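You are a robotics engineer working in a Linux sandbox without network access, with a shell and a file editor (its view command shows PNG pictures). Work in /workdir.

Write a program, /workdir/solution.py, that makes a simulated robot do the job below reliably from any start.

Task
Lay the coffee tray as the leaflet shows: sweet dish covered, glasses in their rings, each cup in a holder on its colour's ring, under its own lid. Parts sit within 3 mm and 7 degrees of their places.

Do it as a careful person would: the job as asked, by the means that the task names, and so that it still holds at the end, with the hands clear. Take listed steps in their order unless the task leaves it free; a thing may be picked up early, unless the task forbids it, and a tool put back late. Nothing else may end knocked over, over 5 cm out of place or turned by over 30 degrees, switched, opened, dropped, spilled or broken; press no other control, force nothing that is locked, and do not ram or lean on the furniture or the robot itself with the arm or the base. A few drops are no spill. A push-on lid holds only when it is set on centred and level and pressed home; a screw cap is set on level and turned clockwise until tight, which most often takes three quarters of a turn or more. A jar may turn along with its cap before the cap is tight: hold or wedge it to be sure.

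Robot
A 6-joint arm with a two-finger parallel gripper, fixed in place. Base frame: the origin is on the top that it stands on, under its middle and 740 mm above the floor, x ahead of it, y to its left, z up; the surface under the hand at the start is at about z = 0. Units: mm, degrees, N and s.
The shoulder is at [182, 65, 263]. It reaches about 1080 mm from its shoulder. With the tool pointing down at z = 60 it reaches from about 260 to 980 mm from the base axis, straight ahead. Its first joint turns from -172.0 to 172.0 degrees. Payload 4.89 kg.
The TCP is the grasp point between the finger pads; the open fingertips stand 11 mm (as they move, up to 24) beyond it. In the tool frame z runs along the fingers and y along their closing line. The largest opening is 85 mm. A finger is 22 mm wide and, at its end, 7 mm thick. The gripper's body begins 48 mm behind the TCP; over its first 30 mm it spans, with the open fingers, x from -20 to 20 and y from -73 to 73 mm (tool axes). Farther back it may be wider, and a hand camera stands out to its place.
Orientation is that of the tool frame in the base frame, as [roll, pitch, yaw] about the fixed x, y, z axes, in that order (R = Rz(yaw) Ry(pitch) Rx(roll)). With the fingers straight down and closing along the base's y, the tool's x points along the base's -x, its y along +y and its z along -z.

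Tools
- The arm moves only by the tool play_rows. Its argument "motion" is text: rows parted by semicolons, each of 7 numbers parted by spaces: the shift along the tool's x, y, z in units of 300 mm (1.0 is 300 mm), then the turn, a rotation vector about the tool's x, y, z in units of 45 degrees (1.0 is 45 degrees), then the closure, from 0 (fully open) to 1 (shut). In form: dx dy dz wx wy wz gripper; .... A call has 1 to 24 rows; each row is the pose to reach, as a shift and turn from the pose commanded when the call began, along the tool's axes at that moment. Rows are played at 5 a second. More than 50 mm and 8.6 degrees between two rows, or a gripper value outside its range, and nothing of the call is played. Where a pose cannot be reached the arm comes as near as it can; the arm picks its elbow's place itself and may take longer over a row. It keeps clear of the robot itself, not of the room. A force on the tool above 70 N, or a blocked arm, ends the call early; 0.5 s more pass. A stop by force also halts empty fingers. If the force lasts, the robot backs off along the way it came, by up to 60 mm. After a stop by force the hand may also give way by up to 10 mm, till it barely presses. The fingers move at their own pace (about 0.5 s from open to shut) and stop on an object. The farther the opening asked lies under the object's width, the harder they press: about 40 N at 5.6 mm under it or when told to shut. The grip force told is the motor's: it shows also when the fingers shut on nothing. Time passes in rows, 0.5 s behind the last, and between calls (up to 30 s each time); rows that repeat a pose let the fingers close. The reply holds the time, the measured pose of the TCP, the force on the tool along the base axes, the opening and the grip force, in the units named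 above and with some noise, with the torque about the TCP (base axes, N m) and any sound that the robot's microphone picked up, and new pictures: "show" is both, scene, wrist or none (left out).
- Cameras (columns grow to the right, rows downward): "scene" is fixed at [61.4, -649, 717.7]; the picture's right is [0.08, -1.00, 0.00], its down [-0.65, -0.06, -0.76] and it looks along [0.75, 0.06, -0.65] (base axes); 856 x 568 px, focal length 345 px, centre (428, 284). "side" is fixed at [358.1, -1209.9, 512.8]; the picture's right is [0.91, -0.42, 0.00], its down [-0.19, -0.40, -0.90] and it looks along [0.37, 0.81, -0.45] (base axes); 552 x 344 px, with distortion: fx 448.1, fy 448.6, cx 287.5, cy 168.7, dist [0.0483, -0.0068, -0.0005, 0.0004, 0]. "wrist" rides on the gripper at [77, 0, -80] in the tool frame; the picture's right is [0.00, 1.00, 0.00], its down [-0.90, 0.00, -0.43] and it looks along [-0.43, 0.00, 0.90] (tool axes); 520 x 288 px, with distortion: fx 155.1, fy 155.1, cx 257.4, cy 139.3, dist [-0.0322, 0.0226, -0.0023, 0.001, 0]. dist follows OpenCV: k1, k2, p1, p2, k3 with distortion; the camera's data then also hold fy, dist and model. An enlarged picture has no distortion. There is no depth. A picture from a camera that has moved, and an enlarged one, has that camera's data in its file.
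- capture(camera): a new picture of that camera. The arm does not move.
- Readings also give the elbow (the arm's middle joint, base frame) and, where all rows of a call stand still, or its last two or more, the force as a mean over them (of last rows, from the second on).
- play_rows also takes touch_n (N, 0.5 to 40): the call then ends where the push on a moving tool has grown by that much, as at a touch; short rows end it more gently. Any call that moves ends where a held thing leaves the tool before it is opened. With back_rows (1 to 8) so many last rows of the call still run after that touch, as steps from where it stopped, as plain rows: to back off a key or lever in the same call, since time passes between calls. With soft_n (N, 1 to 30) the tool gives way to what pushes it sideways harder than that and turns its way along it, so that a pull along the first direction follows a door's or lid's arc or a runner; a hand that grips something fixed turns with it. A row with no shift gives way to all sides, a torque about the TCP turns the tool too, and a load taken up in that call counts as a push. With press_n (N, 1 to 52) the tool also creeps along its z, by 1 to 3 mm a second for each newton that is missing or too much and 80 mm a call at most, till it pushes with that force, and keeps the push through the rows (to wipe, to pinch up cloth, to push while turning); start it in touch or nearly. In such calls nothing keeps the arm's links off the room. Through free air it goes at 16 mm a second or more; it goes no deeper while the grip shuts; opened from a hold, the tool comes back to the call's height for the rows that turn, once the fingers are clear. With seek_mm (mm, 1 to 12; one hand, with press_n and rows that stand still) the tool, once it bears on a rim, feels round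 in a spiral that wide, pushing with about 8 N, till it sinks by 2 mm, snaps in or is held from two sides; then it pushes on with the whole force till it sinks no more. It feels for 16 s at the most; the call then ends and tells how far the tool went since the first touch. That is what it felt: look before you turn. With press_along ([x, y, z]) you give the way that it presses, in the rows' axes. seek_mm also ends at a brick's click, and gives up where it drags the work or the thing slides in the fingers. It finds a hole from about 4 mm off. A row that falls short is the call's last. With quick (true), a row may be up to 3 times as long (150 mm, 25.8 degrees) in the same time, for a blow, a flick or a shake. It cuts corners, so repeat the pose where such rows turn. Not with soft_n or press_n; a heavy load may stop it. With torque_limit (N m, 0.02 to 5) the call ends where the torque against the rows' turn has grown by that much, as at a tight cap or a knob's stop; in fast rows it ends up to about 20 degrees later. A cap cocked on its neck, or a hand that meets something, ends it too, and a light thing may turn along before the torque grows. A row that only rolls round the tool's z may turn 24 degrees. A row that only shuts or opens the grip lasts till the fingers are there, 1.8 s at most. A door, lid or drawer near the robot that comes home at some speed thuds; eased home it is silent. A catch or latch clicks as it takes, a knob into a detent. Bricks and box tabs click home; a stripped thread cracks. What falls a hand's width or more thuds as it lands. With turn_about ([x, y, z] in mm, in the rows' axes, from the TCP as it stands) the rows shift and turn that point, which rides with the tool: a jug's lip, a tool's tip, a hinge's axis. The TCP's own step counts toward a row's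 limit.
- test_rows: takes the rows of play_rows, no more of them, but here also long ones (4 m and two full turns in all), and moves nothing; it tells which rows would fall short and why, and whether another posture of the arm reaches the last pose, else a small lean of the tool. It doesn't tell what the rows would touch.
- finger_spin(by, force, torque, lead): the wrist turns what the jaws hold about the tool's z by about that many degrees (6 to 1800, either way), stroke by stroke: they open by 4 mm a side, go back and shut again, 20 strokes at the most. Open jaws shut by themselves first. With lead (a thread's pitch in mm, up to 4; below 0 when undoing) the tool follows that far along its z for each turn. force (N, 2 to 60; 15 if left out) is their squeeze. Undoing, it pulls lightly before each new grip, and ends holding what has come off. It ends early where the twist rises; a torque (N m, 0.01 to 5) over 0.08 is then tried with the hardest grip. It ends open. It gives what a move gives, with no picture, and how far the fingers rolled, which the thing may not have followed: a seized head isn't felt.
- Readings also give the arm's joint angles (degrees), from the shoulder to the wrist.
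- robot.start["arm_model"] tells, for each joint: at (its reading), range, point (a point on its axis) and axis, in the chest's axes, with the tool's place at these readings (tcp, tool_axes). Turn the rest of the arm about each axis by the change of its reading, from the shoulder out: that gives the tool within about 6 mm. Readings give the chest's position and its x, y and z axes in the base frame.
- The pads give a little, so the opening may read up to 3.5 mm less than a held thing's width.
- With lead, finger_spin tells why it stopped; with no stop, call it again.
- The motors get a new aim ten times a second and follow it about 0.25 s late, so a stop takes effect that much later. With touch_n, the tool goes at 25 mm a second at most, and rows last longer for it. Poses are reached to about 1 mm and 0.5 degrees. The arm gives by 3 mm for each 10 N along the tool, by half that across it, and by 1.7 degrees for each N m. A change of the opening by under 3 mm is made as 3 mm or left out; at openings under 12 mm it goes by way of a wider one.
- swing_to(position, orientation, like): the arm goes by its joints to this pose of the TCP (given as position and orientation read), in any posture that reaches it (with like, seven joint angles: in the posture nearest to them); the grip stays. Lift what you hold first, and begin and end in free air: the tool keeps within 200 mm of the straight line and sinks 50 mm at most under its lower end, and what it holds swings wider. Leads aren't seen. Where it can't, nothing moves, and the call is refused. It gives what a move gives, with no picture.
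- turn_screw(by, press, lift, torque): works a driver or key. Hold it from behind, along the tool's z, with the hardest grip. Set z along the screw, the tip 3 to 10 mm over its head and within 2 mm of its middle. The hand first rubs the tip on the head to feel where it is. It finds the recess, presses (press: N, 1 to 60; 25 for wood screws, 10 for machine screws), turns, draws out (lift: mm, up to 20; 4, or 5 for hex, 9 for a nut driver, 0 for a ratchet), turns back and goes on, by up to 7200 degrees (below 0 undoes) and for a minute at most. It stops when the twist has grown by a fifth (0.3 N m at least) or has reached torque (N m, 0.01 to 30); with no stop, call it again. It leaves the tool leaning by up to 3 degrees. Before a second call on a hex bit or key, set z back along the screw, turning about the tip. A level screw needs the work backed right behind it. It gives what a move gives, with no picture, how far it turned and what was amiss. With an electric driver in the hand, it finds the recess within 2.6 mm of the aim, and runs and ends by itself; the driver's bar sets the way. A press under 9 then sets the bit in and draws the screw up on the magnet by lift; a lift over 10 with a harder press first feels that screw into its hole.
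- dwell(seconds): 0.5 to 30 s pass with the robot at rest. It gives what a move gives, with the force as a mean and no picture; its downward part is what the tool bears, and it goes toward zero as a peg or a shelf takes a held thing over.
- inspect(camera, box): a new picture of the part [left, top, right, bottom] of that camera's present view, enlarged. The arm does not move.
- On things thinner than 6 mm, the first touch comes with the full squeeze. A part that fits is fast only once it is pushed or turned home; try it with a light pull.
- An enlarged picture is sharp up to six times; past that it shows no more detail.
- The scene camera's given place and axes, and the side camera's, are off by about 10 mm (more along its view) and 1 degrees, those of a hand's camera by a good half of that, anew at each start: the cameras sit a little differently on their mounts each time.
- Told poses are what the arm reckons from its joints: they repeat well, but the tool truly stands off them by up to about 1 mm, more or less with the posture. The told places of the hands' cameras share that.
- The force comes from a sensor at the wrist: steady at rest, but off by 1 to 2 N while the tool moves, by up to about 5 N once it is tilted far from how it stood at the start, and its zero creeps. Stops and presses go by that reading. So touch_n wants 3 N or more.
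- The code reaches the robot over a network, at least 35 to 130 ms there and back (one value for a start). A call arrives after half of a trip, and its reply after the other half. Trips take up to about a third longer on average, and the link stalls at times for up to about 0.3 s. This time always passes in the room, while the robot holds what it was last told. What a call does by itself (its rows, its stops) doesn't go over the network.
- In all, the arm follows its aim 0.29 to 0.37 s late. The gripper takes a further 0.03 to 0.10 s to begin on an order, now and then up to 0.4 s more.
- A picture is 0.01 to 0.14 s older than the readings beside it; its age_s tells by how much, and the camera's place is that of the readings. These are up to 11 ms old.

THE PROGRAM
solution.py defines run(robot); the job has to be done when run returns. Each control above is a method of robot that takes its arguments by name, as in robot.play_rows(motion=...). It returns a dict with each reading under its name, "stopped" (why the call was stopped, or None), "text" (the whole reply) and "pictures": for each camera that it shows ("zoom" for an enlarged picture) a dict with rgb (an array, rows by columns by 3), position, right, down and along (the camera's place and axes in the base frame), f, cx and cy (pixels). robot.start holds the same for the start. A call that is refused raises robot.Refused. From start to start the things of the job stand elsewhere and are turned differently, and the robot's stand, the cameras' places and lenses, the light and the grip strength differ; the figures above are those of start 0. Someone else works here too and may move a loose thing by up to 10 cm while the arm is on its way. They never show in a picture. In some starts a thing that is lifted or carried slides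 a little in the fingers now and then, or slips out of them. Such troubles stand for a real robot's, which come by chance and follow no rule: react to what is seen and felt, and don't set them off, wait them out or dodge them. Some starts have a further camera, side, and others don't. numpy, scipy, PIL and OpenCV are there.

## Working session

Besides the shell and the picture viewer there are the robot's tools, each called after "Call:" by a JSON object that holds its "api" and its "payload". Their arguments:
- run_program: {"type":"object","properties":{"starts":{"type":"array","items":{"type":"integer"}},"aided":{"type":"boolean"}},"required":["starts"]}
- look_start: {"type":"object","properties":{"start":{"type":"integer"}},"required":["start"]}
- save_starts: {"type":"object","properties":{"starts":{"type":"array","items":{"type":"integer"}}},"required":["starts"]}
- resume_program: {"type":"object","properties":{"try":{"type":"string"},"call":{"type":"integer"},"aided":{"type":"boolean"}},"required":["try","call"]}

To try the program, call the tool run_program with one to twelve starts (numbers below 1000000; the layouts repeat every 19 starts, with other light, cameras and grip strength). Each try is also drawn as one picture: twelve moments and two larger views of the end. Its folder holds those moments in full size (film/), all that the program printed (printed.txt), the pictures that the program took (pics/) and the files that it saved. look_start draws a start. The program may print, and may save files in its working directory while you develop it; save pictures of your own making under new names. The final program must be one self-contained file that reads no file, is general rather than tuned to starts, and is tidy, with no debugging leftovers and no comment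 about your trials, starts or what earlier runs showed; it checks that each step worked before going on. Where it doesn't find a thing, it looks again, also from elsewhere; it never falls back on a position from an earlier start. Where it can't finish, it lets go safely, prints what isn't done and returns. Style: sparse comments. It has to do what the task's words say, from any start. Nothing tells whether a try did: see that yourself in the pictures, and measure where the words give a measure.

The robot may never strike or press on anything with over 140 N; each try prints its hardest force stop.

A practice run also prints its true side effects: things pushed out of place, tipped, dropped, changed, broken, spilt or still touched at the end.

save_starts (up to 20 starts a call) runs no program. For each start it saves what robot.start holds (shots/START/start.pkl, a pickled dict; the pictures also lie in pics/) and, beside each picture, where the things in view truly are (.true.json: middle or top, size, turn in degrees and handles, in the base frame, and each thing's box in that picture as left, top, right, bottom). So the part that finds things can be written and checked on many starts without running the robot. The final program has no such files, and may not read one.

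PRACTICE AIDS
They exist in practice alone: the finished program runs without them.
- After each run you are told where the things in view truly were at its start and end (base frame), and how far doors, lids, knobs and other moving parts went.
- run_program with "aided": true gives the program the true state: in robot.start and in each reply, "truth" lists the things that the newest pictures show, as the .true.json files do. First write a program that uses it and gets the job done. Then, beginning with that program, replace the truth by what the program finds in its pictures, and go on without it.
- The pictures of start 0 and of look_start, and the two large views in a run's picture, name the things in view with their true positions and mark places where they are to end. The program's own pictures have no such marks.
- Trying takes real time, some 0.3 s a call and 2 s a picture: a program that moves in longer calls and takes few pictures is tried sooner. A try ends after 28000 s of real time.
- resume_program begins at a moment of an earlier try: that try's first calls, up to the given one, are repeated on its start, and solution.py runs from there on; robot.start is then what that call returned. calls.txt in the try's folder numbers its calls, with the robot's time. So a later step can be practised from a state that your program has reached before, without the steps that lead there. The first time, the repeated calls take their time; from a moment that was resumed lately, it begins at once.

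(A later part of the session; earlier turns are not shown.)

```bash
cd /workdir && cat src/g_job.py
```

```text
from f_eyes import *  # DEV


# ---------------------------------------------------------------- the job

ON_TOP = {'cover': 29.6, 'cup': 13., 'lid': 42.}
STEEPEST = 30
TRIES_A_PLACE = 10


@dataclass(eq=False)
class Place:
    """Where a part belongs: in a ring, or on the part of the place below."""
    kind: str
    colour: str
    ring: int
    below: 'Place' = None

    @property
    def column(self):
        return (self.below.column if self.below else []) + [self]


def seated(part, goal, within=2.6):
    return norm((part.middle - goal.middle)[:2]) < within and abs(part.foot[2] - goal.foot[2]) < 2.2 \
        and angle(part.axis, goal.axis) < 5


class Job:
    def __init__(self, robot):
        self.arm, self.room = Arm(robot), Room()
        self.eyes = Eyes(robot, self.arm, self.room)
        self.places, self.rings, self.doubted = [], [], []
        self.held = None

    def note(self, *words, **data):  # DEV
        pass  # DEV

    def begin(self):
        room = self.room
        views = self.eyes.set_up()
        self.lay_out_rings()
        ridges = [ring.at(RING_Z) + RING_RADII[0] * compass(np.arange(0, 360, 6.)) for ring in self.rings[:4]]
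        hues = np.array([np.median(np.vstack([v.hues(ridge) for v in views if v.shows(ridge).all()]), 0)
                         for ridge in ridges])
        colours = min(permutations(PAINTS), key=lambda order: norm(hues - [PAINTS[c] for c in order]).sum())
        dish = Place('dish', '', 8)
        holders = [Place('holder', '', k) for k in range(4)]
        cups = [Place('cup', colour, below.ring, below) for colour, below in zip(colours, holders)]
        self.places = [dish, Place('cover', '', 8, dish)] + [Place('glass', '', k) for k in range(4, 8)] \
            + holders + cups + [Place('lid', below.colour, below.ring, below) for below in cups]
        views = self.eyes.survey()
        room.board = search_board(views, room.tray)
        self.take_stock(views)

    def lay_out_rings(self):
        self.rings = [Part(f'{kind} ring', self.room.tray.world(centre * [1, 1, 0]), Z)
                      for kind, centre in zip(['holder'] * 4 + ['glass'] * 4 + ['dish'], RINGS)]

    # ------------------------------------------------------------ what is where

    def seat(self, place):
        """What the part of this place rests in, or would."""
        return self.occupant(place.below) or self.goal(place.below) if place.below else self.rings[place.ring]

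    def goal(self, place):
        return Part(place.kind, self.seat(place).at(ON_TOP.get(place.kind, 0)), Z, place.colour)

    def centred_goal(self, place):
        """The goal, drawn toward the ring's middle within the seat's play so that offsets don't add up."""
        goal = self.goal(place)
        inward = (self.rings[place.ring].foot - goal.foot) * [1, 1, 0]
        return replace(goal, foot=goal.foot + unit(inward) * min(norm(inward), .6))

    def occupant(self, place):
        goal = self.goal(place)
        return next((p for p in self.room.parts if p.name == goal.name and seated(p, goal)), None)

    def loose(self):
        laid = [self.occupant(place) for place in self.places]
        return [part for part in self.room.parts if part not in laid]

    def others(self, part):
        return self.room.changed(without=part).parts

    def replace_part(self, old, new):
        self.room.parts = self.room.changed(old, new).parts
        return new

    def covered(self, part):
        return any(part is self.occupant(p.below) and self.occupant(p) for p in self.places if p.below)

    def take_stock(self, views, centre=None):
        """Brings the list of parts up to date with these views."""
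        room = self.room
        for part in sorted(room.parts, key=lambda p: -p.foot[2]):
            shown = sum(outline(part, v, 5, self.others(part))[2] for v in showing(views, part.middle, 10))
            if shown > .6 and not self.covered(part):
                seen = self.refit(part, views)
                if part not in self.loose():
                    if seen and seated(seen, part, 1.2):
                        continue
                    seen = self.refit(part, self.eyes.look_closely(part))
                self.replace_part(part, seen)
        self.find_stacks(views)
        centre, half = (room.board.world([0, 60, 0]), BOARD_HALF + [100, 90]) if centre is None else (centre, (190, 190))
        room.parts += search_parts(views, room, centre, half, self.doubted)
        self.note('stock', len(room.parts), dict(lacking(room.parts)), views=views)  # DEV

    def find_stacks(self, views):
        """Adds lacking parts that stand on others in their places, and with them what they hide."""
        room = self.room
        for place in reversed(self.places):
            if place.below and lacking(room.parts)[place.kind, place.colour]:
                seen = judged(fit(self.goal(place), views, (1.5, 1.5, 2, 4, 4, 0)), views)
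                if sure(seen) and seen.colour == place.colour:
                    hidden = [self.goal(p) for p in place.below.column if not self.occupant(p)]
                    if all(lacking(room.parts)[p.kind, p.colour] for p in hidden):
                        room.parts += hidden + [self.refit(self.goal(place), views) or seen]

    def check_tray(self, views):
        """Finds the tray anew if its empty rings aren't where they were."""
        room = self.room
        empty = [r for r in self.rings if showing(views, r.foot, 0) and all(p.gap(r.foot[None]) > 25 for p in room.parts)]
        found = [sure(fit(ring, views, (1.5, 1.5, 0, 0, 0, 0), others=room.parts)) for ring in empty]
        if len(found) > 1 and sum(found) < len(found) / 3:
            before, loose = room.tray, self.loose()
            room.tray = self.eyes.find_tray_again()
            room.parts = [p if p in loose else p.carried(before, room.tray) for p in room.parts]
            self.lay_out_rings()

    def refit(self, part, views):
        """The part as these views show it, or None. It is taken to stand as before unless it clearly doesn't."""
        others = self.others(part)
        if part.tilt < 3:
            level = fit(part, views, (2, 2, 0, 0, 0, 0), others=others)
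            free = fit(level, views, (1, 1, 1.5, 3, 3, 0), others=others)
            self.note('  refit', part.name, level.match, free.match, free.middle - level.middle, free.tilt)  # DEV
            askew = free.tilt > 4.5 or abs(free.middle - level.middle)[2] > 3.5
            seen = free if askew and free.match > level.match + .05 else level
        else:
            seen = fit(part, views, (2, 2, 1, 2, 2, 4), others=others)
        self.last = seen  # DEV
        return seen if sure(judged(seen, views, others)) else None

    def look_at(self, part):
        """The part as a close picture shows it now."""
        view = self.eyes.close_up(part.hull, 9)
        seen = self.refit(part, [view])
        self.note('look', part.name, self.last.foot - part.foot, self.last.tilt, self.last.match, views=[view], parts=[part, self.last])  # DEV
        if not self.replace_part(part, seen):
            self.doubted.append(part)
            raise Trouble(f'the {part.name} is not where it was', part.middle)
        return seen

    def look_at_held(self):
        """Corrects where the held part is thought to sit, as it may have slid or turned in the fingers."""
        hand, hold = self.arm.pose, self.held
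        part = hold.part.placed(hand)
        view = self.eyes.close_up(hand.world(hold.load), 8)
        options = dict(axes=hand.R, pivot=hand.world(hold.contact), others=self.room.parts)
        near = fit(part, [view], (1.2, .7, 0, 0, 0, 0), **options)
        grip = Pose(options['pivot'], hand.R)
        slid = [part.carried(grip, Pose(grip.p + slide * way, grip.R @ turn(pitch * Y)))
                for slide, way, pitch in product(range(0, 22, 3), (-Z, hand.R[:, 2]), (-14, 0, 14)) if near.match < .6]
        rough = [fit(p, [view], (1.8, .7, 1.5, 1, 5, 1), passes=1, step=4, **options) for p in slid]
        free = fit(max(rough + [near], key=lambda p: p.match), [view], (1, .5, 1, 1, 2, 1), **options)
        shift = free.middle - near.middle
        moved = norm(np.cross(shift, unit(view.eye - near.middle))) > 1.5 or norm(shift) > 4.5 \
            or angle(free.axis, near.axis) > 4
        seen = free if moved and free.match > near.match + .07 else near
        self.note('held', (near.within(hand).foot - hold.part.foot), near.match, 'free', free.within(hand).foot - hold.part.foot,  # DEV
                  angle(free.axis, part.axis), free.match, views=[view], parts=[part, near, free])  # DEV
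        if sure(seen):
            self.held = replace(hold, part=seen.within(hand))
        return self.held.part.placed(hand)

    def find_seat(self, place):
        seat, held = self.seat(place), self.held.part.placed(self.arm.pose)
        view = self.eyes.close_up(seat.hull, 7)
        seen = fit(seat, [view], (1.2, 1.2, 0, 0, 0, 0), others=self.others(seat) + [held])
        self.note('seat', seat.name, seen.foot - seat.foot, seen.match, views=[view], parts=[seat, seen])  # DEV
        if not sure(seen):
            raise Trouble(f'the {seat.name} is not where it was', seat.foot)
        if place.below:
            self.replace_part(seat, seen)
        else:
            self.rings[place.ring] = seen

    # ------------------------------------------------------------ taking and setting down

    def go(self, pose):
        if not self.eyes.travel(pose, self.held.load if self.held else None):
            raise Trouble('there is no clear way')
        self.check_grip()

    def check_grip(self):
        if self.held and self.arm.width < self.arm.opening + 1.5:
            point, name, self.held = self.arm.pose.p, self.held.part.name, None
            raise Trouble(f'the {name} slipped out', point)

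    def take(self, part, plan):
        arm, hold, take = self.arm, plan.hold, plan.take
        arm.opening = hold.opening
        self.go(take.backed(STAND_OFF))
        for back in (25 + max(0, -hold.part.hull[:, 2].min()), 0):
            seen = self.look_at(part)
            if norm(seen.middle - part.middle) > 3.5 or angle(seen.axis, part.axis) > 8:
                raise Trouble(f'the {part.name} has moved')
            part, take = seen, hold.pose_near(seen, take)
            arm.follow([take.backed(arm.aim.local(take.p)[2])])
            stopped = arm.feel([(take.backed(back), 5.)], 6) if not back else arm.follow([take.backed(back)], 30)
            if stopped:
                raise Trouble(f'something is in the way to the {part.name}', part.middle)
        hand = arm.pose
        arm.grip(hold.width - SQUEEZE)
        self.note('grip', hold.width, arm.width, arm.reading['grip_force'], arm.reading['wrist_force'])  # DEV
        if not hold.width - SQUEEZE + 1.5 < arm.width < hold.width + 3:
            raise Trouble(f'the {part.name} is not between the fingers', part.middle)
        held = part.within(hand)
        centred = held.foot - Y * held.at(dot(hold.contact - held.foot, held.axis))[1]
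        self.held = replace(hold, part=replace(held, foot=centred))
        self.replace_part(part, None)
        arm.follow([arm.aim.shifted(20 * Z)], 10)
        self.check_grip()

    def set_down(self, target, put, place=None):
        arm, room = self.arm, self.room
        top = max([target.foot[2] + 5] + [p.hull[:, 2].max() for p in room.parts if p.gap(target.hull).min() < 3])
        above = (top + 40 - target.foot[2]) * Z
        aside = -unit(put.R[:, 0] * [1, 1, 0]) * np.clip(24 + 60 * put.R[2, 0], 0, 50) if place else 0
        self.go(put.shifted(above + aside))
        for _ in range(3):
            self.look_at_held()
            if place:
                self.find_seat(place)
                target = self.centred_goal(place)
            put = self.held.pose_near(target, put)
            if room.clearance(Pose.join([put, put.shifted(above / 2)]), arm.width).min() < -1:
                raise Trouble(f'there is no room for the hand to set the {target.name} down')
            arm.follow([put.shifted(above - 16 * Z)], 20)
            part = self.feel_for_seat(target, put, 2. if place else 5.)
            if part:
                return self.release(replace(part, foot=np.r_[part.foot[:2], target.foot[2]], axis=target.axis))
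            arm.follow([arm.aim.shifted(above - (arm.aim.p - put.p) * Z), put.shifted(above + aside)], 15)
        raise Trouble(f'the {target.name} does not sit', target.foot)

    def feel_for_seat(self, target, put, tolerance):
        """Lowers the part till it stands at its seat's height; each touch on the rim rules some places out."""
        arm = self.arm
        offsets = grid(span(4, .25), span(4, .25), [0])
        odds, offset = np.exp(-.5 * norm(offsets / .9) ** 2), np.zeros(3)
        for _ in range(5):
            aim = put.shifted(offset)
            touched = arm.feel([(aim.shifted(7 * Z), 4.), (aim.shifted(-5 * Z), 1.)], 4)
            self.check_grip()
            expected, part = self.held.part.placed(arm.pose), self.look_at_held()
            miss = part.foot - target.foot
            self.note('touch', bool(touched), miss, arm.reading['wrist_force'])  # DEV
            if touched and miss[2] < tolerance and angle(part.axis, target.axis) < 6:
                return part
            if not touched or miss[2] > 9 or norm(part.foot - expected.foot) > 2:
                break
            odds *= np.where(norm((offsets - miss)[:, :2]) < 1.2, .08, 1)
            offset = offsets[np.argmax(np.exp(-cdist(offsets, offsets, 'sqeuclidean')) @ odds)]
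            arm.follow([arm.aim.shifted(3 * Z), put.shifted(offset + max(miss[2] + 3, 8) * Z)])
        return None

    def release(self, part):
        arm = self.arm
        arm.grip(self.held.opening)
        self.held = None
        self.room.parts.append(part)
        arm.follow([arm.aim.backed(25)], 12)
        arm.follow([arm.aim.backed(45)])
        return self.look_at(part)

    def park(self):
        """Sets what is held on a free spot of the board, or else down where it is."""
        arm = self.arm
        for spot in free_spots(self.room, self.held.part.placed(arm.pose)):
            for _, put in approaches(self.room.changed(adding=spot), spot, self.held, arm.aim)[:2]:
                try:
                    return self.set_down(spot, put)
                except Trouble as trouble:
                    if not self.held:
                        raise
                    print(trouble.args[0])
        arm.feel([(arm.aim.shifted(-arm.aim.p[2] * Z), 4.)], 4)
        return self.release(self.held.part.placed(arm.pose))

    # ------------------------------------------------------------ the order of the work

    def move(self, parts, place=None):
        """Brings one of the parts to the place, or else to a free spot. False if there is no way to."""
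        for part in parts:
            targets = [(self.goal(place), STEEPEST)] if place else ((s, 180) for s in free_spots(self.room, part))
            plan = plan_move(self.room, self.arm.aim, part, targets)
            if plan:
                self.note('\nMOVE', part.name, part.foot, part.tilt, 'lean', plan.hold.lean, 'cost', plan.hold.cost, bool(place))  # DEV
                self.room.failed.append(plan.take)
                self.take(part, plan)
                self.room.failed[-1] = plan.put
                self.set_down(plan.target, plan.put, place)
                self.room.failed.pop()
                return True
        return False

    def step(self, place):
        """Fills the place, or makes one move that leads there."""
        goal, loose = self.goal(place), self.loose()
        parts = sorted((p for p in loose if p.name == goal.name), key=lambda p: norm(p.foot - goal.foot) + 20 * p.tilt)
        if not parts:
            raise Trouble(f'no {goal.name} is to be seen')
        if self.move([p for p in loose if p is not parts[0] and p.gap(goal.hull).min() < 4]):
            return

        def nearness(other):
            return min(other.gap(p.hull).min() for p in (parts[0], goal))

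        neighbours = sorted((p for p in loose if p not in parts and nearness(p) < 60), key=nearness)
        if not (self.move(parts, place) or self.move(parts) or self.move(neighbours)):
            raise Trouble(f'there is no way to take the {goal.name}', parts[0].middle)

    def let_go(self):
        """Leaves the hand empty, open and drawn back."""
        arm = self.arm
        self.check_grip()
        if self.held:
            self.park()
        elif arm.aim.p[2] < OVERHEAD / 2:
            arm.grip(max(arm.opening, arm.width + 10 * (arm.reading['grip_force'] > 1)))
            ways = [arm.aim.backed(40), arm.aim.shifted(40 * Z)]
            gaps = np.minimum(self.room.clearance(Pose.join(ways), arm.opening), 3)
            with suppress(Trouble):
                arm.follow([ways[gaps.argmax()]], 15)

    def recover(self, points):
        """Frees the hand and looks round the points where something went wrong."""
        for _ in range(3):
            try:
                self.let_go()
                while points:
                    views = self.eyes.look_round(points[-1])
                    self.check_tray(views)
                    self.take_stock(views, points.pop())
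                if lacking(self.room.parts):
                    self.take_stock(self.eyes.survey())
                return
            except Trouble as trouble:
                print(trouble.args[0])
                points += trouble.args[1:]

    def undone(self):
        return [place for place in self.places if not all(map(self.occupant, place.column))]

    def lay(self):
        self.begin()
        tries = Counter()
        for _ in range(4):
            while open_places := [p for p in self.undone() if all(tries[q] < TRIES_A_PLACE for q in p.column)]:
                tries[open_places[0]] += 1
                try:
                    self.step(open_places[0])
                except Trouble as trouble:
                    print(trouble.args[0])
                    self.note('TROUBLE', trouble.args[0])  # DEV
                    self.recover(list(trouble.args[1:]))
            undone = self.undone()
            self.recover([self.room.tray.p])
            if self.undone() == undone:
                return


def run(robot):
    job = Job(robot)
    try:
        job.lay()
    except (Trouble, robot.Refused) as trouble:
        print('stopped:', trouble.args[0])
        with suppress(Trouble, robot.Refused):
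            job.let_go()
    with suppress(Trouble, robot.Refused):
        job.eyes.rise()
    undone = [job.goal(place).name for place in job.undone()] if job.places else ['everything']
    print('not done: ' + ', '.join(undone) if undone else 'the tray is laid')
```

```bash
cd /workdir && cat src/a_base.py src/b_parts.py src/c_arm.py
```

```text
"""Lays the coffee tray in the leaflet's order: dish, cover, glasses, holders, cups, lids."""
from collections import Counter
from contextlib import suppress
from dataclasses import dataclass, field, replace
from functools import cached_property
from itertools import permutations, product

import cv2
import numpy as np
from scipy import ndimage
from scipy.optimize import least_squares
from scipy.spatial.distance import cdist
from scipy.spatial.transform import Rotation

X, Y, Z = np.eye(3)


def unit(v):
    return v / np.maximum(np.linalg.norm(v, axis=-1, keepdims=True), 1e-9)


def norm(v):
    return np.linalg.norm(v, axis=-1)


def dot(a, b):
    return (a * b).sum(-1)


def turn(rotvec):
    return Rotation.from_rotvec(rotvec, degrees=True).as_matrix()


def rotvec(R):
    return Rotation.from_matrix(R).as_rotvec(degrees=True)


def angle(a, b):
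    return np.degrees(np.arccos(np.clip(dot(a, b), -1, 1)))


def wrap(degrees):
    return (degrees + 180) % 360 - 180


def heading(v):
    return np.degrees(np.arctan2(v[..., 1], v[..., 0]))


def compass(degrees):
    a = np.radians(degrees)
    return np.stack([np.cos(a), np.sin(a), 0 * a], -1)


def upon(axis):
    """The least turn that takes z onto this axis."""
    hinge = np.cross(Z, axis) + 1e-7 * X
    return turn(unit(hinge) * angle(Z, axis)[..., None])


def grid(*axes):
    return np.stack(np.meshgrid(*axes, indexing='ij'), -1).reshape(-1, len(axes))


def span(half, step):
    return np.arange(-(half // step), half // step + 1) * float(step)
from a_base import *  # DEV


# ---------------------------------------------------------------- the parts

class Lathe:
    """A turned part. Its outline runs from the foot outward, up, and back to the axis.

    Each corner is (radius, height, stuff of the face that ends there); `lines` are the
    corners that show as a line, `beads` further rings. `grip` is the height at which it is
    taken and how far the fingertips may reach past that; `rests` the tilts at which it lies.
    """
    CELL, BELOW = 0.25, 60

    def __init__(self, outline, lines, grip, rests, beads=(), clear=False):
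        self.rz = np.array([c[:2] for c in outline], float)
        self.stuff = [c[2] for c in outline[1:]]
        self.stuffs = sorted(set(self.stuff) - {''})
        self.lines, self.beads, self.clear, self.rests = lines, beads, clear, rests
        self.grip_z, self.grip_depth = grip
        self.radius, self.height = self.rz.max(0)
        self.normal = unit(np.diff(self.rz, axis=0))[:, ::-1] * [1, -1]
        self.outer = self.rz[:self.rz[:, 1].argmax() + 1]
        self.solid = ndimage.binary_erosion(self._fill(self.rz), iterations=2, border_value=1)
        full = self._fill(np.vstack([self.outer, [0, self.height]]))
        gaps = ndimage.distance_transform_edt(~full) - ndimage.distance_transform_edt(full)
        self.gaps = (gaps * self.CELL).astype(np.float32)
        ring = compass(np.arange(0, 360, 30.))
        self.hull = np.vstack([ring * r + z * Z for r, z in self.outer[1:]])
        self.rim = self.rz[self.rz[:, 0].argmax()] - [.5, 0]
        self.templates = {}

    def _fill(self, rz):
        mask = np.zeros((760, 400), np.uint8)
        cv2.fillPoly(mask, [np.round((rz + [0, self.BELOW]) / self.CELL).astype(np.int32)], 1)
        return mask > 0

    def _cell(self, r, z):
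        return (np.clip((z + self.BELOW) / self.CELL + .5, 0, 759).astype(int),
                np.minimum(r / self.CELL + .5, 399).astype(int))

    def gap(self, r, z):
        return self.gaps[self._cell(r, z)]

    def hides(self, points, eye, first=1.5, last=70):
        ray = points[:, None] + unit(eye - points)[:, None] * np.arange(first, last, 1.2)[:, None]
        return self.solid[self._cell(norm(ray[..., :2]), ray[..., 2])].any(1)

    def contour(self, eye, step):
        """Points and tangents of the edges that are seen from `eye`, in the part's frame."""
        points, tangents = [], []

        def circle(r):
            return compass(np.linspace(0, 360, max(4, int(6.3 * r / step)), endpoint=False))

        for k, (r, z) in enumerate(self.rz[1:-1], 1):
            e = circle(r)
            p = e * r + z * Z
            a, b = (dot(e * n[0] + n[1] * Z, eye - p) > 0 for n in self.normal[k - 1:k + 1])
            keep = (a | self.clear) | b if k in self.lines else (a != b) & (k < len(self.outer))
            points.append(p[keep])
            tangents.append(np.cross(Z, e)[keep])
        for r, z in self.beads:
            points.append(circle(r) * r + z * Z)
            tangents.append(np.cross(Z, circle(r)))
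        for a, b, n in zip(self.rz, self.rz[1:], self.normal):
            count = round(norm(b - a) / step)
            cos = (a[0] - n[1] * (eye[2] - a[1]) / n[0]) / (norm(eye[:2]) + 1e-6) if n[0] > .05 else 2
            if abs(cos) < 1 and count:
                q = a + (b - a) * ((np.arange(count) + .5) / count)[:, None]
                for e in compass(heading(eye) + np.degrees(np.arccos(cos)) * np.array([-1, 1])):
                    points.append(q[:, :1] * e + q[:, 1:] * Z)
                    tangents.append(np.tile(unit((b - a)[0] * e + (b - a)[1] * Z), (count, 1)))
        points, tangents = np.vstack(points), np.vstack(tangents)
        keep = self.clear | ~self.hides(points, eye)
        return points[keep], tangents[keep]

    def template(self, eye):
        """A sparse contour, near enough to that from `eye`."""
        middle = self.height / 2 * Z
        slope = round(angle(unit(eye - middle), Z) / 6) * 6
        if slope not in self.templates:
            self.templates[slope] = self.contour(middle + 300 * turn(slope * Y) @ Z, 6)
        R = turn(heading(eye) * Z)
        return [a @ R.T for a in self.templates[slope]]

    def surface(self, eye, stuff):
        """Points on the faces of this stuff that are seen from `eye`."""
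        points = [np.zeros((0, 3))]
        for a, b, n, s in zip(self.rz, self.rz[1:], self.normal, self.stuff):
            count = max(1, round(norm(b - a) / 3.5))
            for r, z in a + (b - a) * ((np.arange(count) + .5) / count)[:, None] if s == stuff else ():
                e = compass(np.linspace(0, 360, int(1.8 * r) + 1, endpoint=False))
                p = e * r + z * Z
                points.append(p[dot(e * n[0] + n[1] * Z, unit(eye - p)) > .15])
        points = np.vstack(points)
        return points[~self.hides(points, eye)]


KNOB = [(3.4, 28.3, ''), (6.9, 31.3, ''), (6.9, 38.3, ''), (2.8, 42.7, ''), (1, 45.3, ''), (0, 45.5, '')]
SHAPES = {
    'dish': Lathe([(0, 0, ''), (21.1, 0, ''), (21.1, 2.7, ''), (18.7, 7, 'gold'), (24.2, 11, 'gold'),
                   (29.1, 18.5, 'gold'), (28.9, 35, 'gold'), (26.1, 35, 'gold'), (26.4, 18, 'gold'),
                   (22.7, 11.6, ''), (0, 11.6, 'white')], lines=(2, 6, 7), grip=(29, 14), rests=()),
    'cover': Lathe([(0, 0, ''), (24.5, 0, ''), (24.5, 5.9, ''), (29.3, 6, ''), (30.1, 7.2, ''), (29.2, 8.2, ''),
                    (26.6, 11.4, 'gold'), (20.6, 17.3, 'gold'), (11.8, 22.5, 'gold'), (3.9, 24.4, 'gold'), *KNOB],
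                   lines=(4, 5, 7, 8, 12), grip=(35, 6.5), rests=(23, 122)),
    'glass': Lathe([(0, 0, ''), (17.4, 0, ''), (20.2, 65.3, 'glass'), (19.1, 66.4, ''), (18.2, 65.4, ''),
                    (14.7, 9, 'glass'), (0, 9, 'glass')],
                   lines=(2, 4), grip=(61, 20), rests=(87.5,), beads=[(20, 51.4)], clear=True),
    'holder': Lathe([(0, 0, ''), (18.4, 0, ''), (18.6, 3, ''), (13, 8, 'steel'), (13.3, 9, ''), (19, 13.3, ''),
                     (25.3, 27.4, ''), (27.5, 43.9, ''), (26.3, 45, ''), (24.5, 44.2, ''), (22.7, 29.3, 'steel'),
                     (15.3, 13, 'steel'), (0, 13, 'steel')],
                    lines=(2, 7, 9, 11), grip=(42, 19), rests=(77,)),
    'cup': Lathe([(0, 0, ''), (14.8, 0, ''), (21.7, 15.7, 'paint'), (25, 47.2, 'paint'), (24, 48.1, ''),
                  (22.8, 47.3, ''), (19.2, 15.3, 'white'), (13, 3, 'white'), (0, 3, 'white')],
                 lines=(3, 5), grip=(46, 10.5), rests=(83.5, 66)),
    'lid': Lathe([(0, 0, ''), (21, 0, ''), (21.2, 5.7, ''), (26.5, 5.8, ''), (27.3, 6.9, ''), (26.5, 8.1, ''),
                  (24.3, 11.4, 'paint'), (18.9, 17.4, 'paint'), (10.9, 22.5, 'paint'), (3.9, 24.4, 'paint'), *KNOB],
                 lines=(4, 5, 12), grip=(35, 6.5), rests=(25, 124)),
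}
RING_SHAPES = {f'{kind} ring': Lathe([(0, -2, ''), (r + 3.8, -2, ''), (r + 3.8, -.2, ''), (r + 3.1, 3.6, ''),
                                      (r + 1.4, 3.7, ''), (r, -.2, ''), (0, -.2, '')],
                                     lines=(2, 3, 4, 5), grip=(0, 0), rests=())
               for kind, r in (('dish', 21.7), ('glass', 18.2), ('holder', 19.2))}
# A hue is (log red/green, log green/blue).
PAINTS = {'blue': np.array([-.27, -.5]), 'red': np.array([1., .18]),
          'green': np.array([-.5, .45]), 'yellow': np.array([.24, .95])}
GOLD, GREY, WOOD = np.array([(.32, .68), (.1, .13), (.3, .3)])
SET = [('dish', ''), ('cover', '')] + [('glass', '')] * 4 + [('holder', '')] * 4 + list(product(('cup', 'lid'), PAINTS))


@dataclass(eq=False)
class Part:
    kind: str
    foot: np.ndarray
    axis: np.ndarray
    colour: str = ''
    match: float = 0.

    @property
    def shape(self):
        return SHAPES.get(self.kind) or RING_SHAPES[self.kind]

    @property
    def name(self):
        return f'{self.colour} {self.kind}'.strip()

    @property
    def middle(self):
        return self.at(self.shape.height / 2)

    @property
    def tilt(self):
        return angle(self.axis, Z)

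    @property
    def frame(self):
        return Pose(self.foot, upon(self.axis))

    @property
    def hull(self):
        return self.frame.world(self.shape.hull)

    def at(self, height):
        return self.foot + height * self.axis

    def gap(self, points):
        z = (points - self.foot) @ self.axis
        return self.shape.gap(norm(points - self.foot - z[..., None] * self.axis), z)

    def within(self, frame):
        return self.carried(frame, ORIGIN)

    def placed(self, frame):
        return self.carried(ORIGIN, frame)

    def carried(self, source, target):
        """This part, moved as a hand that goes from one pose to the other would move it."""
        R = target.R @ source.R.T
        return replace(self, foot=target.p + R @ (self.foot - source.p), axis=R @ self.axis)


@dataclass(eq=False)
class Pose:
    """One pose, or a stack of them."""
    p: np.ndarray
    R: np.ndarray

    @staticmethod
    def level(p, yaw):
        return Pose(np.array(p, float), turn(yaw * Z))

    @staticmethod
    def join(poses):
        return Pose(np.vstack([a.p for a in poses]), np.vstack([a.R.reshape(-1, 3, 3) for a in poses]))

    def __getitem__(self, k):
        return Pose(self.p[k], self.R[k])

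    def __len__(self):
        return len(self.p)

    def world(self, local):
        if self.p.ndim == 1:
            return self.p + np.asarray(local) @ self.R.T
        return self.p[:, None] + local @ self.R.transpose(0, 2, 1)

    def local(self, points):
        return (points - self.p) @ self.R

    def shifted(self, by):
        return Pose(self.p + by, self.R)

    def backed(self, by):
        return self.shifted(-by * self.R[..., 2])


ORIGIN = Pose(np.zeros(3), np.eye(3))
# The tray's frame lies in the middle of its floor, y toward the row of glasses.
BOARD_Z, TRAY_Z, RING_Z = 12., 16., .5
RINGS = np.array([(u, v, RING_Z) for v in (-63., 70.8) for u in (-112.3, -37.4, 37.4, 112.3)] + [(0, 6.6, RING_Z)])
RING_RADII = [21.2] * 4 + [19.9] * 4 + [23.4]
TRAY_HALF, BOARD_HALF = np.array([160., 110.]), np.array([428., 162.])
BOARD = np.c_[BOARD_HALF * [(1, 1), (-1, 1), (-1, -1), (1, -1)], [BOARD_Z] * 4]
# The leaflet's frame lies in the middle of its lower edge, y toward its back.
LEAFLET = np.array([(-210, 0, 0), (210, 0, 0), (210, 149, 258), (-210, 149, 258)], float)
LEAFLET_NORMALS = np.roll(compass(np.linspace(6, 150, 9)), 1, axis=1)  # round its top edge, from its prop to its face
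from b_parts import *  # DEV


# ---------------------------------------------------------------- the arm

SHOULDER = np.array([60., 0, 263])
UPPER_ARM, FOREARM, SIDESTEP, WRIST, HAND = 425., 392., 134., 100., 242.
JOINTS_FROM = np.array([-104, -88, 20, -55, 28, -171])
JOINTS_TO = np.array([165, 105, 155, 215, 152, 171])
OPENING = 85.
DOWN = np.diag([-1., 1, -1])
ROW_MM, ROW_DEG = 45., 8.
OVER_LOOSE = 86.  # fingers and load travel above the tallest loose part, as things may have been moved
UNSEEN = [((170, 1000), 225), ((170, 300), 45)]  # so far beyond the board's end and side, keep above this height


def hand_pose(yaw, lean):
    """Fingers down, leaning toward `yaw`; the camera is on the side away from `yaw`."""
    return turn(np.multiply.outer(yaw, Z)) @ turn(np.multiply.outer(lean, -Y)) @ DOWN


def fingertip(opening):
    return np.sqrt(57.5 ** 2 - (opening / 2 - 5.5) ** 2) - 33


def solve_arm(poses):
    """Joint angles for a stack of tool poses, and balls (centres, radii) round the arm's links."""
    z = poses.R[..., 2]
    hub = poses.p - HAND * z
    w = hub - SHOULDER
    q1 = heading(w) - np.degrees(np.arcsin(np.minimum(SIDESTEP / norm(w[:, :2]), 1)))
    ahead, left = compass(q1), compass(q1 + 90)
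    link = unit(np.cross(z, left))
    wrist = hub - WRIST * link - SIDESTEP * left
    a, b = dot(wrist - SHOULDER, ahead), wrist[:, 2] - SHOULDER[2]
    q3 = np.arccos(np.clip((a * a + b * b - UPPER_ARM ** 2 - FOREARM ** 2) / (2 * UPPER_ARM * FOREARM), -1, 1))
    q2 = np.arctan2(a, b) - np.arctan2(FOREARM * np.sin(q3), UPPER_ARM + FOREARM * np.cos(q3))
    q4 = (q2 + q3 - np.arctan2(-link[:, 2], dot(link, ahead)) + 1.4) % (2 * np.pi) - 1.4
    q6 = np.arctan2(dot(link, poses.R[..., 1]), -dot(link, poses.R[..., 0]))
    joints = np.c_[q1, np.degrees(np.c_[q2, q3, q4]), angle(z, left), np.degrees(q6)]
    elbow = SHOULDER + UPPER_ARM * (np.sin(q2)[:, None] * ahead + np.cos(q2)[:, None] * Z)
    upper, fore = elbow - SHOULDER, wrist - elbow
    balls = [(elbow + t * fore + 7 * left, 50) for t in np.arange(.2, .95, .1)]
    balls += [(elbow + .06 * fore + s * left, r) for s, r in ((5, 66), (55, 60))]
    balls += [(SHOULDER + .925 * upper + s * left, 82) for s in (110, 145)]
    balls += [(SHOULDER + t * upper + 138 * left, 46) for t in np.arange(.35, .8, .06)]
    balls += [(wrist - .02 * fore + s * left, r) for s, r in ((-5, 70), (30, 70), (82, 56), (134, 56))]
    balls += [(hub - s * link, r) for s, r in ((125, 52), (60, 56), (0, 56))]
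    balls += [(hub + s * z, 53) for s in (-28, 40, 88)]
    return joints, np.stack([c for c, _ in balls], 1), np.array([r for _, r in balls], float)


def reachable(joints):
    return ((joints > JOINTS_FROM) & (joints < JOINTS_TO)).all(-1) & (joints[:, 2] + joints[:, 3] < 340)


def finger_points(opening):
    half, tip = opening / 2, fingertip(opening)
    return np.array([(x, s * (half + y), tip - z) for x in (-11, -5.5, 0, 5.5, 11) for s in (-1, 1)
                     for y, z in ((0, 0), (7, 0), (0, 8), (8, 12), (0, 18), (11, 24), (0, 36), (16, 34))])


def hand_balls(opening):
    half, tip = opening / 2, fingertip(opening)
    balls = [(x, s * (half + y), tip - z, r) for x in (-7, 7) for s in (-1, 1)
             for y, z, r in ((10, 45, 9), (24, 51, 9))]
    balls += [(x, y, -64, 16) for x in (-5, 5) for y in (-57, -30, 0, 30, 57)]
    balls += [(0, y, -88, 22) for y in (-45, 45)] + [(0, 0, -95, 40), (0, 0, -128, 46)]
    balls += [(82, 0, -92, 30), (58, 0, -112, 22)]
    balls = np.array(balls, float)
    return balls[:, :3], balls[:, 3]


def hand_blocks(opening):
    """Convex pieces of the gripper, as far as it shows in the hand's camera."""
    half, tip = opening / 2, fingertip(opening)
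    pieces = [[(12, half - 1, tip + 1), (12, half + 9, tip + 1), (12, half - 1, tip - 40), (14, half + 18, tip - 38)],
              [(20, half, tip - 38), (20, half + 33, tip - 44), (20, 75, -85), (20, 6, -62)],
              [(22, 0, -47), (22, 30, -47), (38, 0, -85), (38, 38, -85)]]
    return [np.array([(x * sx, y * sy, z) for x, y, z in piece for sx in (-1, 1)])
            for piece in pieces for sy in (-1, 1)]


def sweep(a, b, swing=None, mm=ROW_MM, degrees=ROW_DEG):
    """Poses along the straight way from a to b, turning by `swing` about the vertical."""
    if swing is None:
        swing = wrap(heading(b.R[:, 1]) - heading(a.R[:, 1]))
    rest = rotvec(a.R.T @ turn(-swing * Z) @ b.R)
    count = max(1, int(np.ceil(max(norm(b.p - a.p) / mm, (abs(swing) + norm(rest)) / degrees))))
    t = np.arange(1, count + 1)[:, None] / count
    return Pose(a.p + t * (b.p - a.p), turn(t * swing * Z) @ a.R @ turn(t * rest))


def swing_within_range(a, b):
    """The turn about the vertical from a to b that doesn't run the last joint into its stop."""
    joints = solve_arm(Pose.join([a, b]))[0]
    rough = (joints[1, 0] - joints[0, 0]) - (joints[1, 5] - joints[0, 5])
    return rough + wrap(heading(b.R[:, 1]) - heading(a.R[:, 1]) - rough)


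@dataclass
class Room:
    """What is known to be in the way: table, board, tray, leaflet and the parts."""
    tray: Pose = None
    board: Pose = None
    leaflet: Pose = None
    parts: list = field(default_factory=list)
    failed: list = field(default_factory=list)  # poses of the hand that led to trouble

    @staticmethod
    def outside(frame, half, points):
        d = abs(frame.local(points)[..., :2]) - half
        return norm(np.maximum(d, 0)) + np.minimum(d.max(-1), 0)

    def floor(self, points):
        on_board = self.outside(self.board, BOARD_HALF, points) < 0
        return np.where(self.outside(self.tray, TRAY_HALF, points) < 0, self.tray.p[2], BOARD_Z * on_board)

    def fixed_gap(self, points):
        z = points[..., 2]

        def block(outside, top):
            return np.where(outside > 0, np.hypot(outside, np.maximum(z - top, 0)), z - top)

        gap = np.minimum(z, block(norm(points[..., :2]) - 250, 50))
        if self.board:
            gap = np.minimum(gap, block(self.outside(self.board, BOARD_HALF, points), BOARD_Z))
            for half, top in UNSEEN:
                gap = np.minimum(gap, block(-self.outside(self.board, BOARD_HALF + half, points), top))
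        if self.tray:
            outside = self.outside(self.tray, TRAY_HALF, points)
            gap = np.minimum(gap, block(outside, self.tray.p[2] + 3))
            gap = np.minimum(gap, block(abs(outside + 4) - 4, self.tray.p[2] + 10))
        if self.leaflet:
            local = self.leaflet.local(points)
            section = np.maximum(((local - LEAFLET[2]) @ LEAFLET_NORMALS.T).max(-1), -local[..., 1])
            beside = abs(local[..., 0]) - LEAFLET[2, 0]
            gap = np.minimum(gap, np.where(beside > 0, np.hypot(beside, np.maximum(section, 0)), section) - 6)
        return gap

    def changed(self, without=None, adding=None):
        return replace(self, parts=[p for p in self.parts + [adding] if p and p is not without])

    def gap(self, points):
        gap = self.fixed_gap(points)
        low = points[..., 2] < 200
        points, gaps = points[low], gap[low]
        for part in self.parts:
            near = (abs(points - part.middle) < 90).all(-1)
            gaps[near] = np.minimum(gaps[near], part.gap(points[near]))
        gap[low] = gaps
        return gap

    def clearance(self, poses, opening, load=None):
        """For each pose the least gap between the robot (and its load) and the room; -99 out of reach."""
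        joints, links, radii = solve_arm(poses)
        ok = reachable(joints)
        result = np.full(len(poses), -99.)
        if ok.any():
            poses, links = poses[ok], links[ok]
            centres, sizes = hand_balls(opening)
            hand = poses.world(centres)
            points = finger_points(opening) if load is None else np.vstack([finger_points(opening), load])
            own = norm(hand[:, :, None] - links[:, None, :12]) - sizes[:, None] - radii[:12]
            column = norm(hand[..., :2] - SHOULDER[:2]) - sizes - 190
            result[ok] = np.minimum.reduce([
                (self.gap(links) - radii).min(1), (self.gap(hand) - sizes).min(1) - 2,
                self.gap(poses.world(points)).min(1), own.min((1, 2)) - 4, column.min(1)])
        return result

    def passable(self, corners, opening, load=None, margin=12.):
        """Whether the way through these poses is clear; near its ends it may be as tight as they are."""
        way = Pose.join([corners[0]] + [sweep(a, b, swing_within_range(a, b), 14, 5)
                                        for a, b in zip(corners, corners[1:])])
        joints = solve_arm(way)[0]
        if not reachable(joints[1:]).all() or abs(np.diff(joints, axis=0)).max() > 25:
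            return False
        gaps = self.clearance(way, opening, load)
        needed = np.minimum.reduce([np.full(len(way), margin),
                                    gaps[0] - 1.5 + .1 * np.maximum(norm(way.p - way.p[0]) - 30, 0),
                                    gaps[-1] - 1.5 + .1 * np.maximum(norm(way.p - way.p[-1]) - 30, 0)])
        return gaps[-1] > 0 and (gaps >= needed).all()

    def route(self, start, goal, opening, load=None):
        """Corners of a clear way from start to goal, or None."""
        def lifted(pose, height):
            return pose.shifted(max(0, height - pose.p[2]) * Z)

        def detours():
            low = finger_points(opening) if load is None else np.vstack([finger_points(opening), load])
            if norm((goal.p - start.p)[:2]) > 70:
                yield [lifted(a, a.p[2] + OVER_LOOSE - a.world(low)[:, 2].min()) for a in (start, goal)]
            else:
                yield []
            level = max(start.p[2], goal.p[2], 130)
            for rise in (0, 30, 70):
                yield [lifted(start, level + rise), lifted(goal, level + rise)]
            yield []
            rng = np.random.default_rng(0)
            for k in range(160):
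                p = (start.p + goal.p) / 2 + rng.normal(size=3) * [1, 1, 0] * (60 + k)
                p[2] = rng.uniform(min(level, 200), max(level, 160) + 20 + 2 * k)
                ends = [lifted(a, a.p[2] + rng.choice([0, 40, 120, 250])) for a in (start, goal)]
                via = sweep(start, goal, swing_within_range(start, goal), 14, 5).R
                R = hand_pose(heading(p) + rng.uniform(-70, 70), 0.) if k % 3 == 2 and load is None \
                    else via[rng.integers(len(via))]
                yield [ends[0], Pose(p, R), ends[1]]

        for middle in detours():
            corners = [start]
            for pose in middle + [goal]:
                if pose is goal or min(norm(pose.p - goal.p), norm(pose.p - corners[-1].p)) > 1:
                    corners.append(pose)
            if self.passable(corners, opening, load):
                return corners
        return None


class Trouble(Exception):
    """A step didn't go as planned; the job looks again and retries."""


class Arm:
    def __init__(self, robot):
        self.robot = robot
        self.reading = robot.start
        self.aim = self.pose
        self.opening = self.width

    @property
    def pose(self):
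        R = Rotation.from_euler('xyz', self.reading['orientation'], degrees=True).as_matrix()
        return Pose(np.array(self.reading['position'], float), R)

    @property
    def width(self):
        return self.reading['grip_width']

    def play(self, poses, **options):
        """Plays the poses as rows. Returns why the arm stopped early, or None."""
        closure = np.clip(1 - self.opening / OPENING, 0, 1)
        for first in range(0, len(poses), 24):
            rows = poses[first:first + 24]
            table = np.c_[self.aim.local(rows.p) / 300, rotvec(self.aim.R.T @ rows.R) / 45, [closure] * len(rows)]
            motion = ';'.join(' '.join(f'{v:.6f}' for v in row) for row in table)
            self.reading = self.robot.play_rows(motion=motion, **options)
            self.aim, stopped = rows[-1], self.reading['stopped']
            miss = max(norm(self.pose.p - self.aim.p) / 2.5, norm(rotvec(self.pose.R.T @ self.aim.R)))
            if stopped or miss > 1:
                self.aim = self.pose
            if stopped or miss > 3:
                return stopped or 'the arm fell short'
        return None

    def follow(self, corners, mm=ROW_MM):
        rows = []
        for a, b in zip([self.aim] + corners, corners):
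            rows += [sweep(a, b, swing_within_range(a, b), mm), b]
        stopped = self.play(Pose.join(rows))
        if stopped:
            raise Trouble(stopped)

    def feel(self, legs, force):
        """Goes along the legs, each (goal, mm a row), till it touches something. Returns why it stopped."""
        starts = [self.aim] + [goal for goal, _ in legs]
        return self.play(Pose.join([sweep(a, b, mm=mm) for a, (b, mm) in zip(starts, legs)]), touch_n=force)

    def grip(self, opening):
        self.opening = float(np.clip(opening, 0, OPENING))
        self.play(Pose.join([self.aim] * 3))
```

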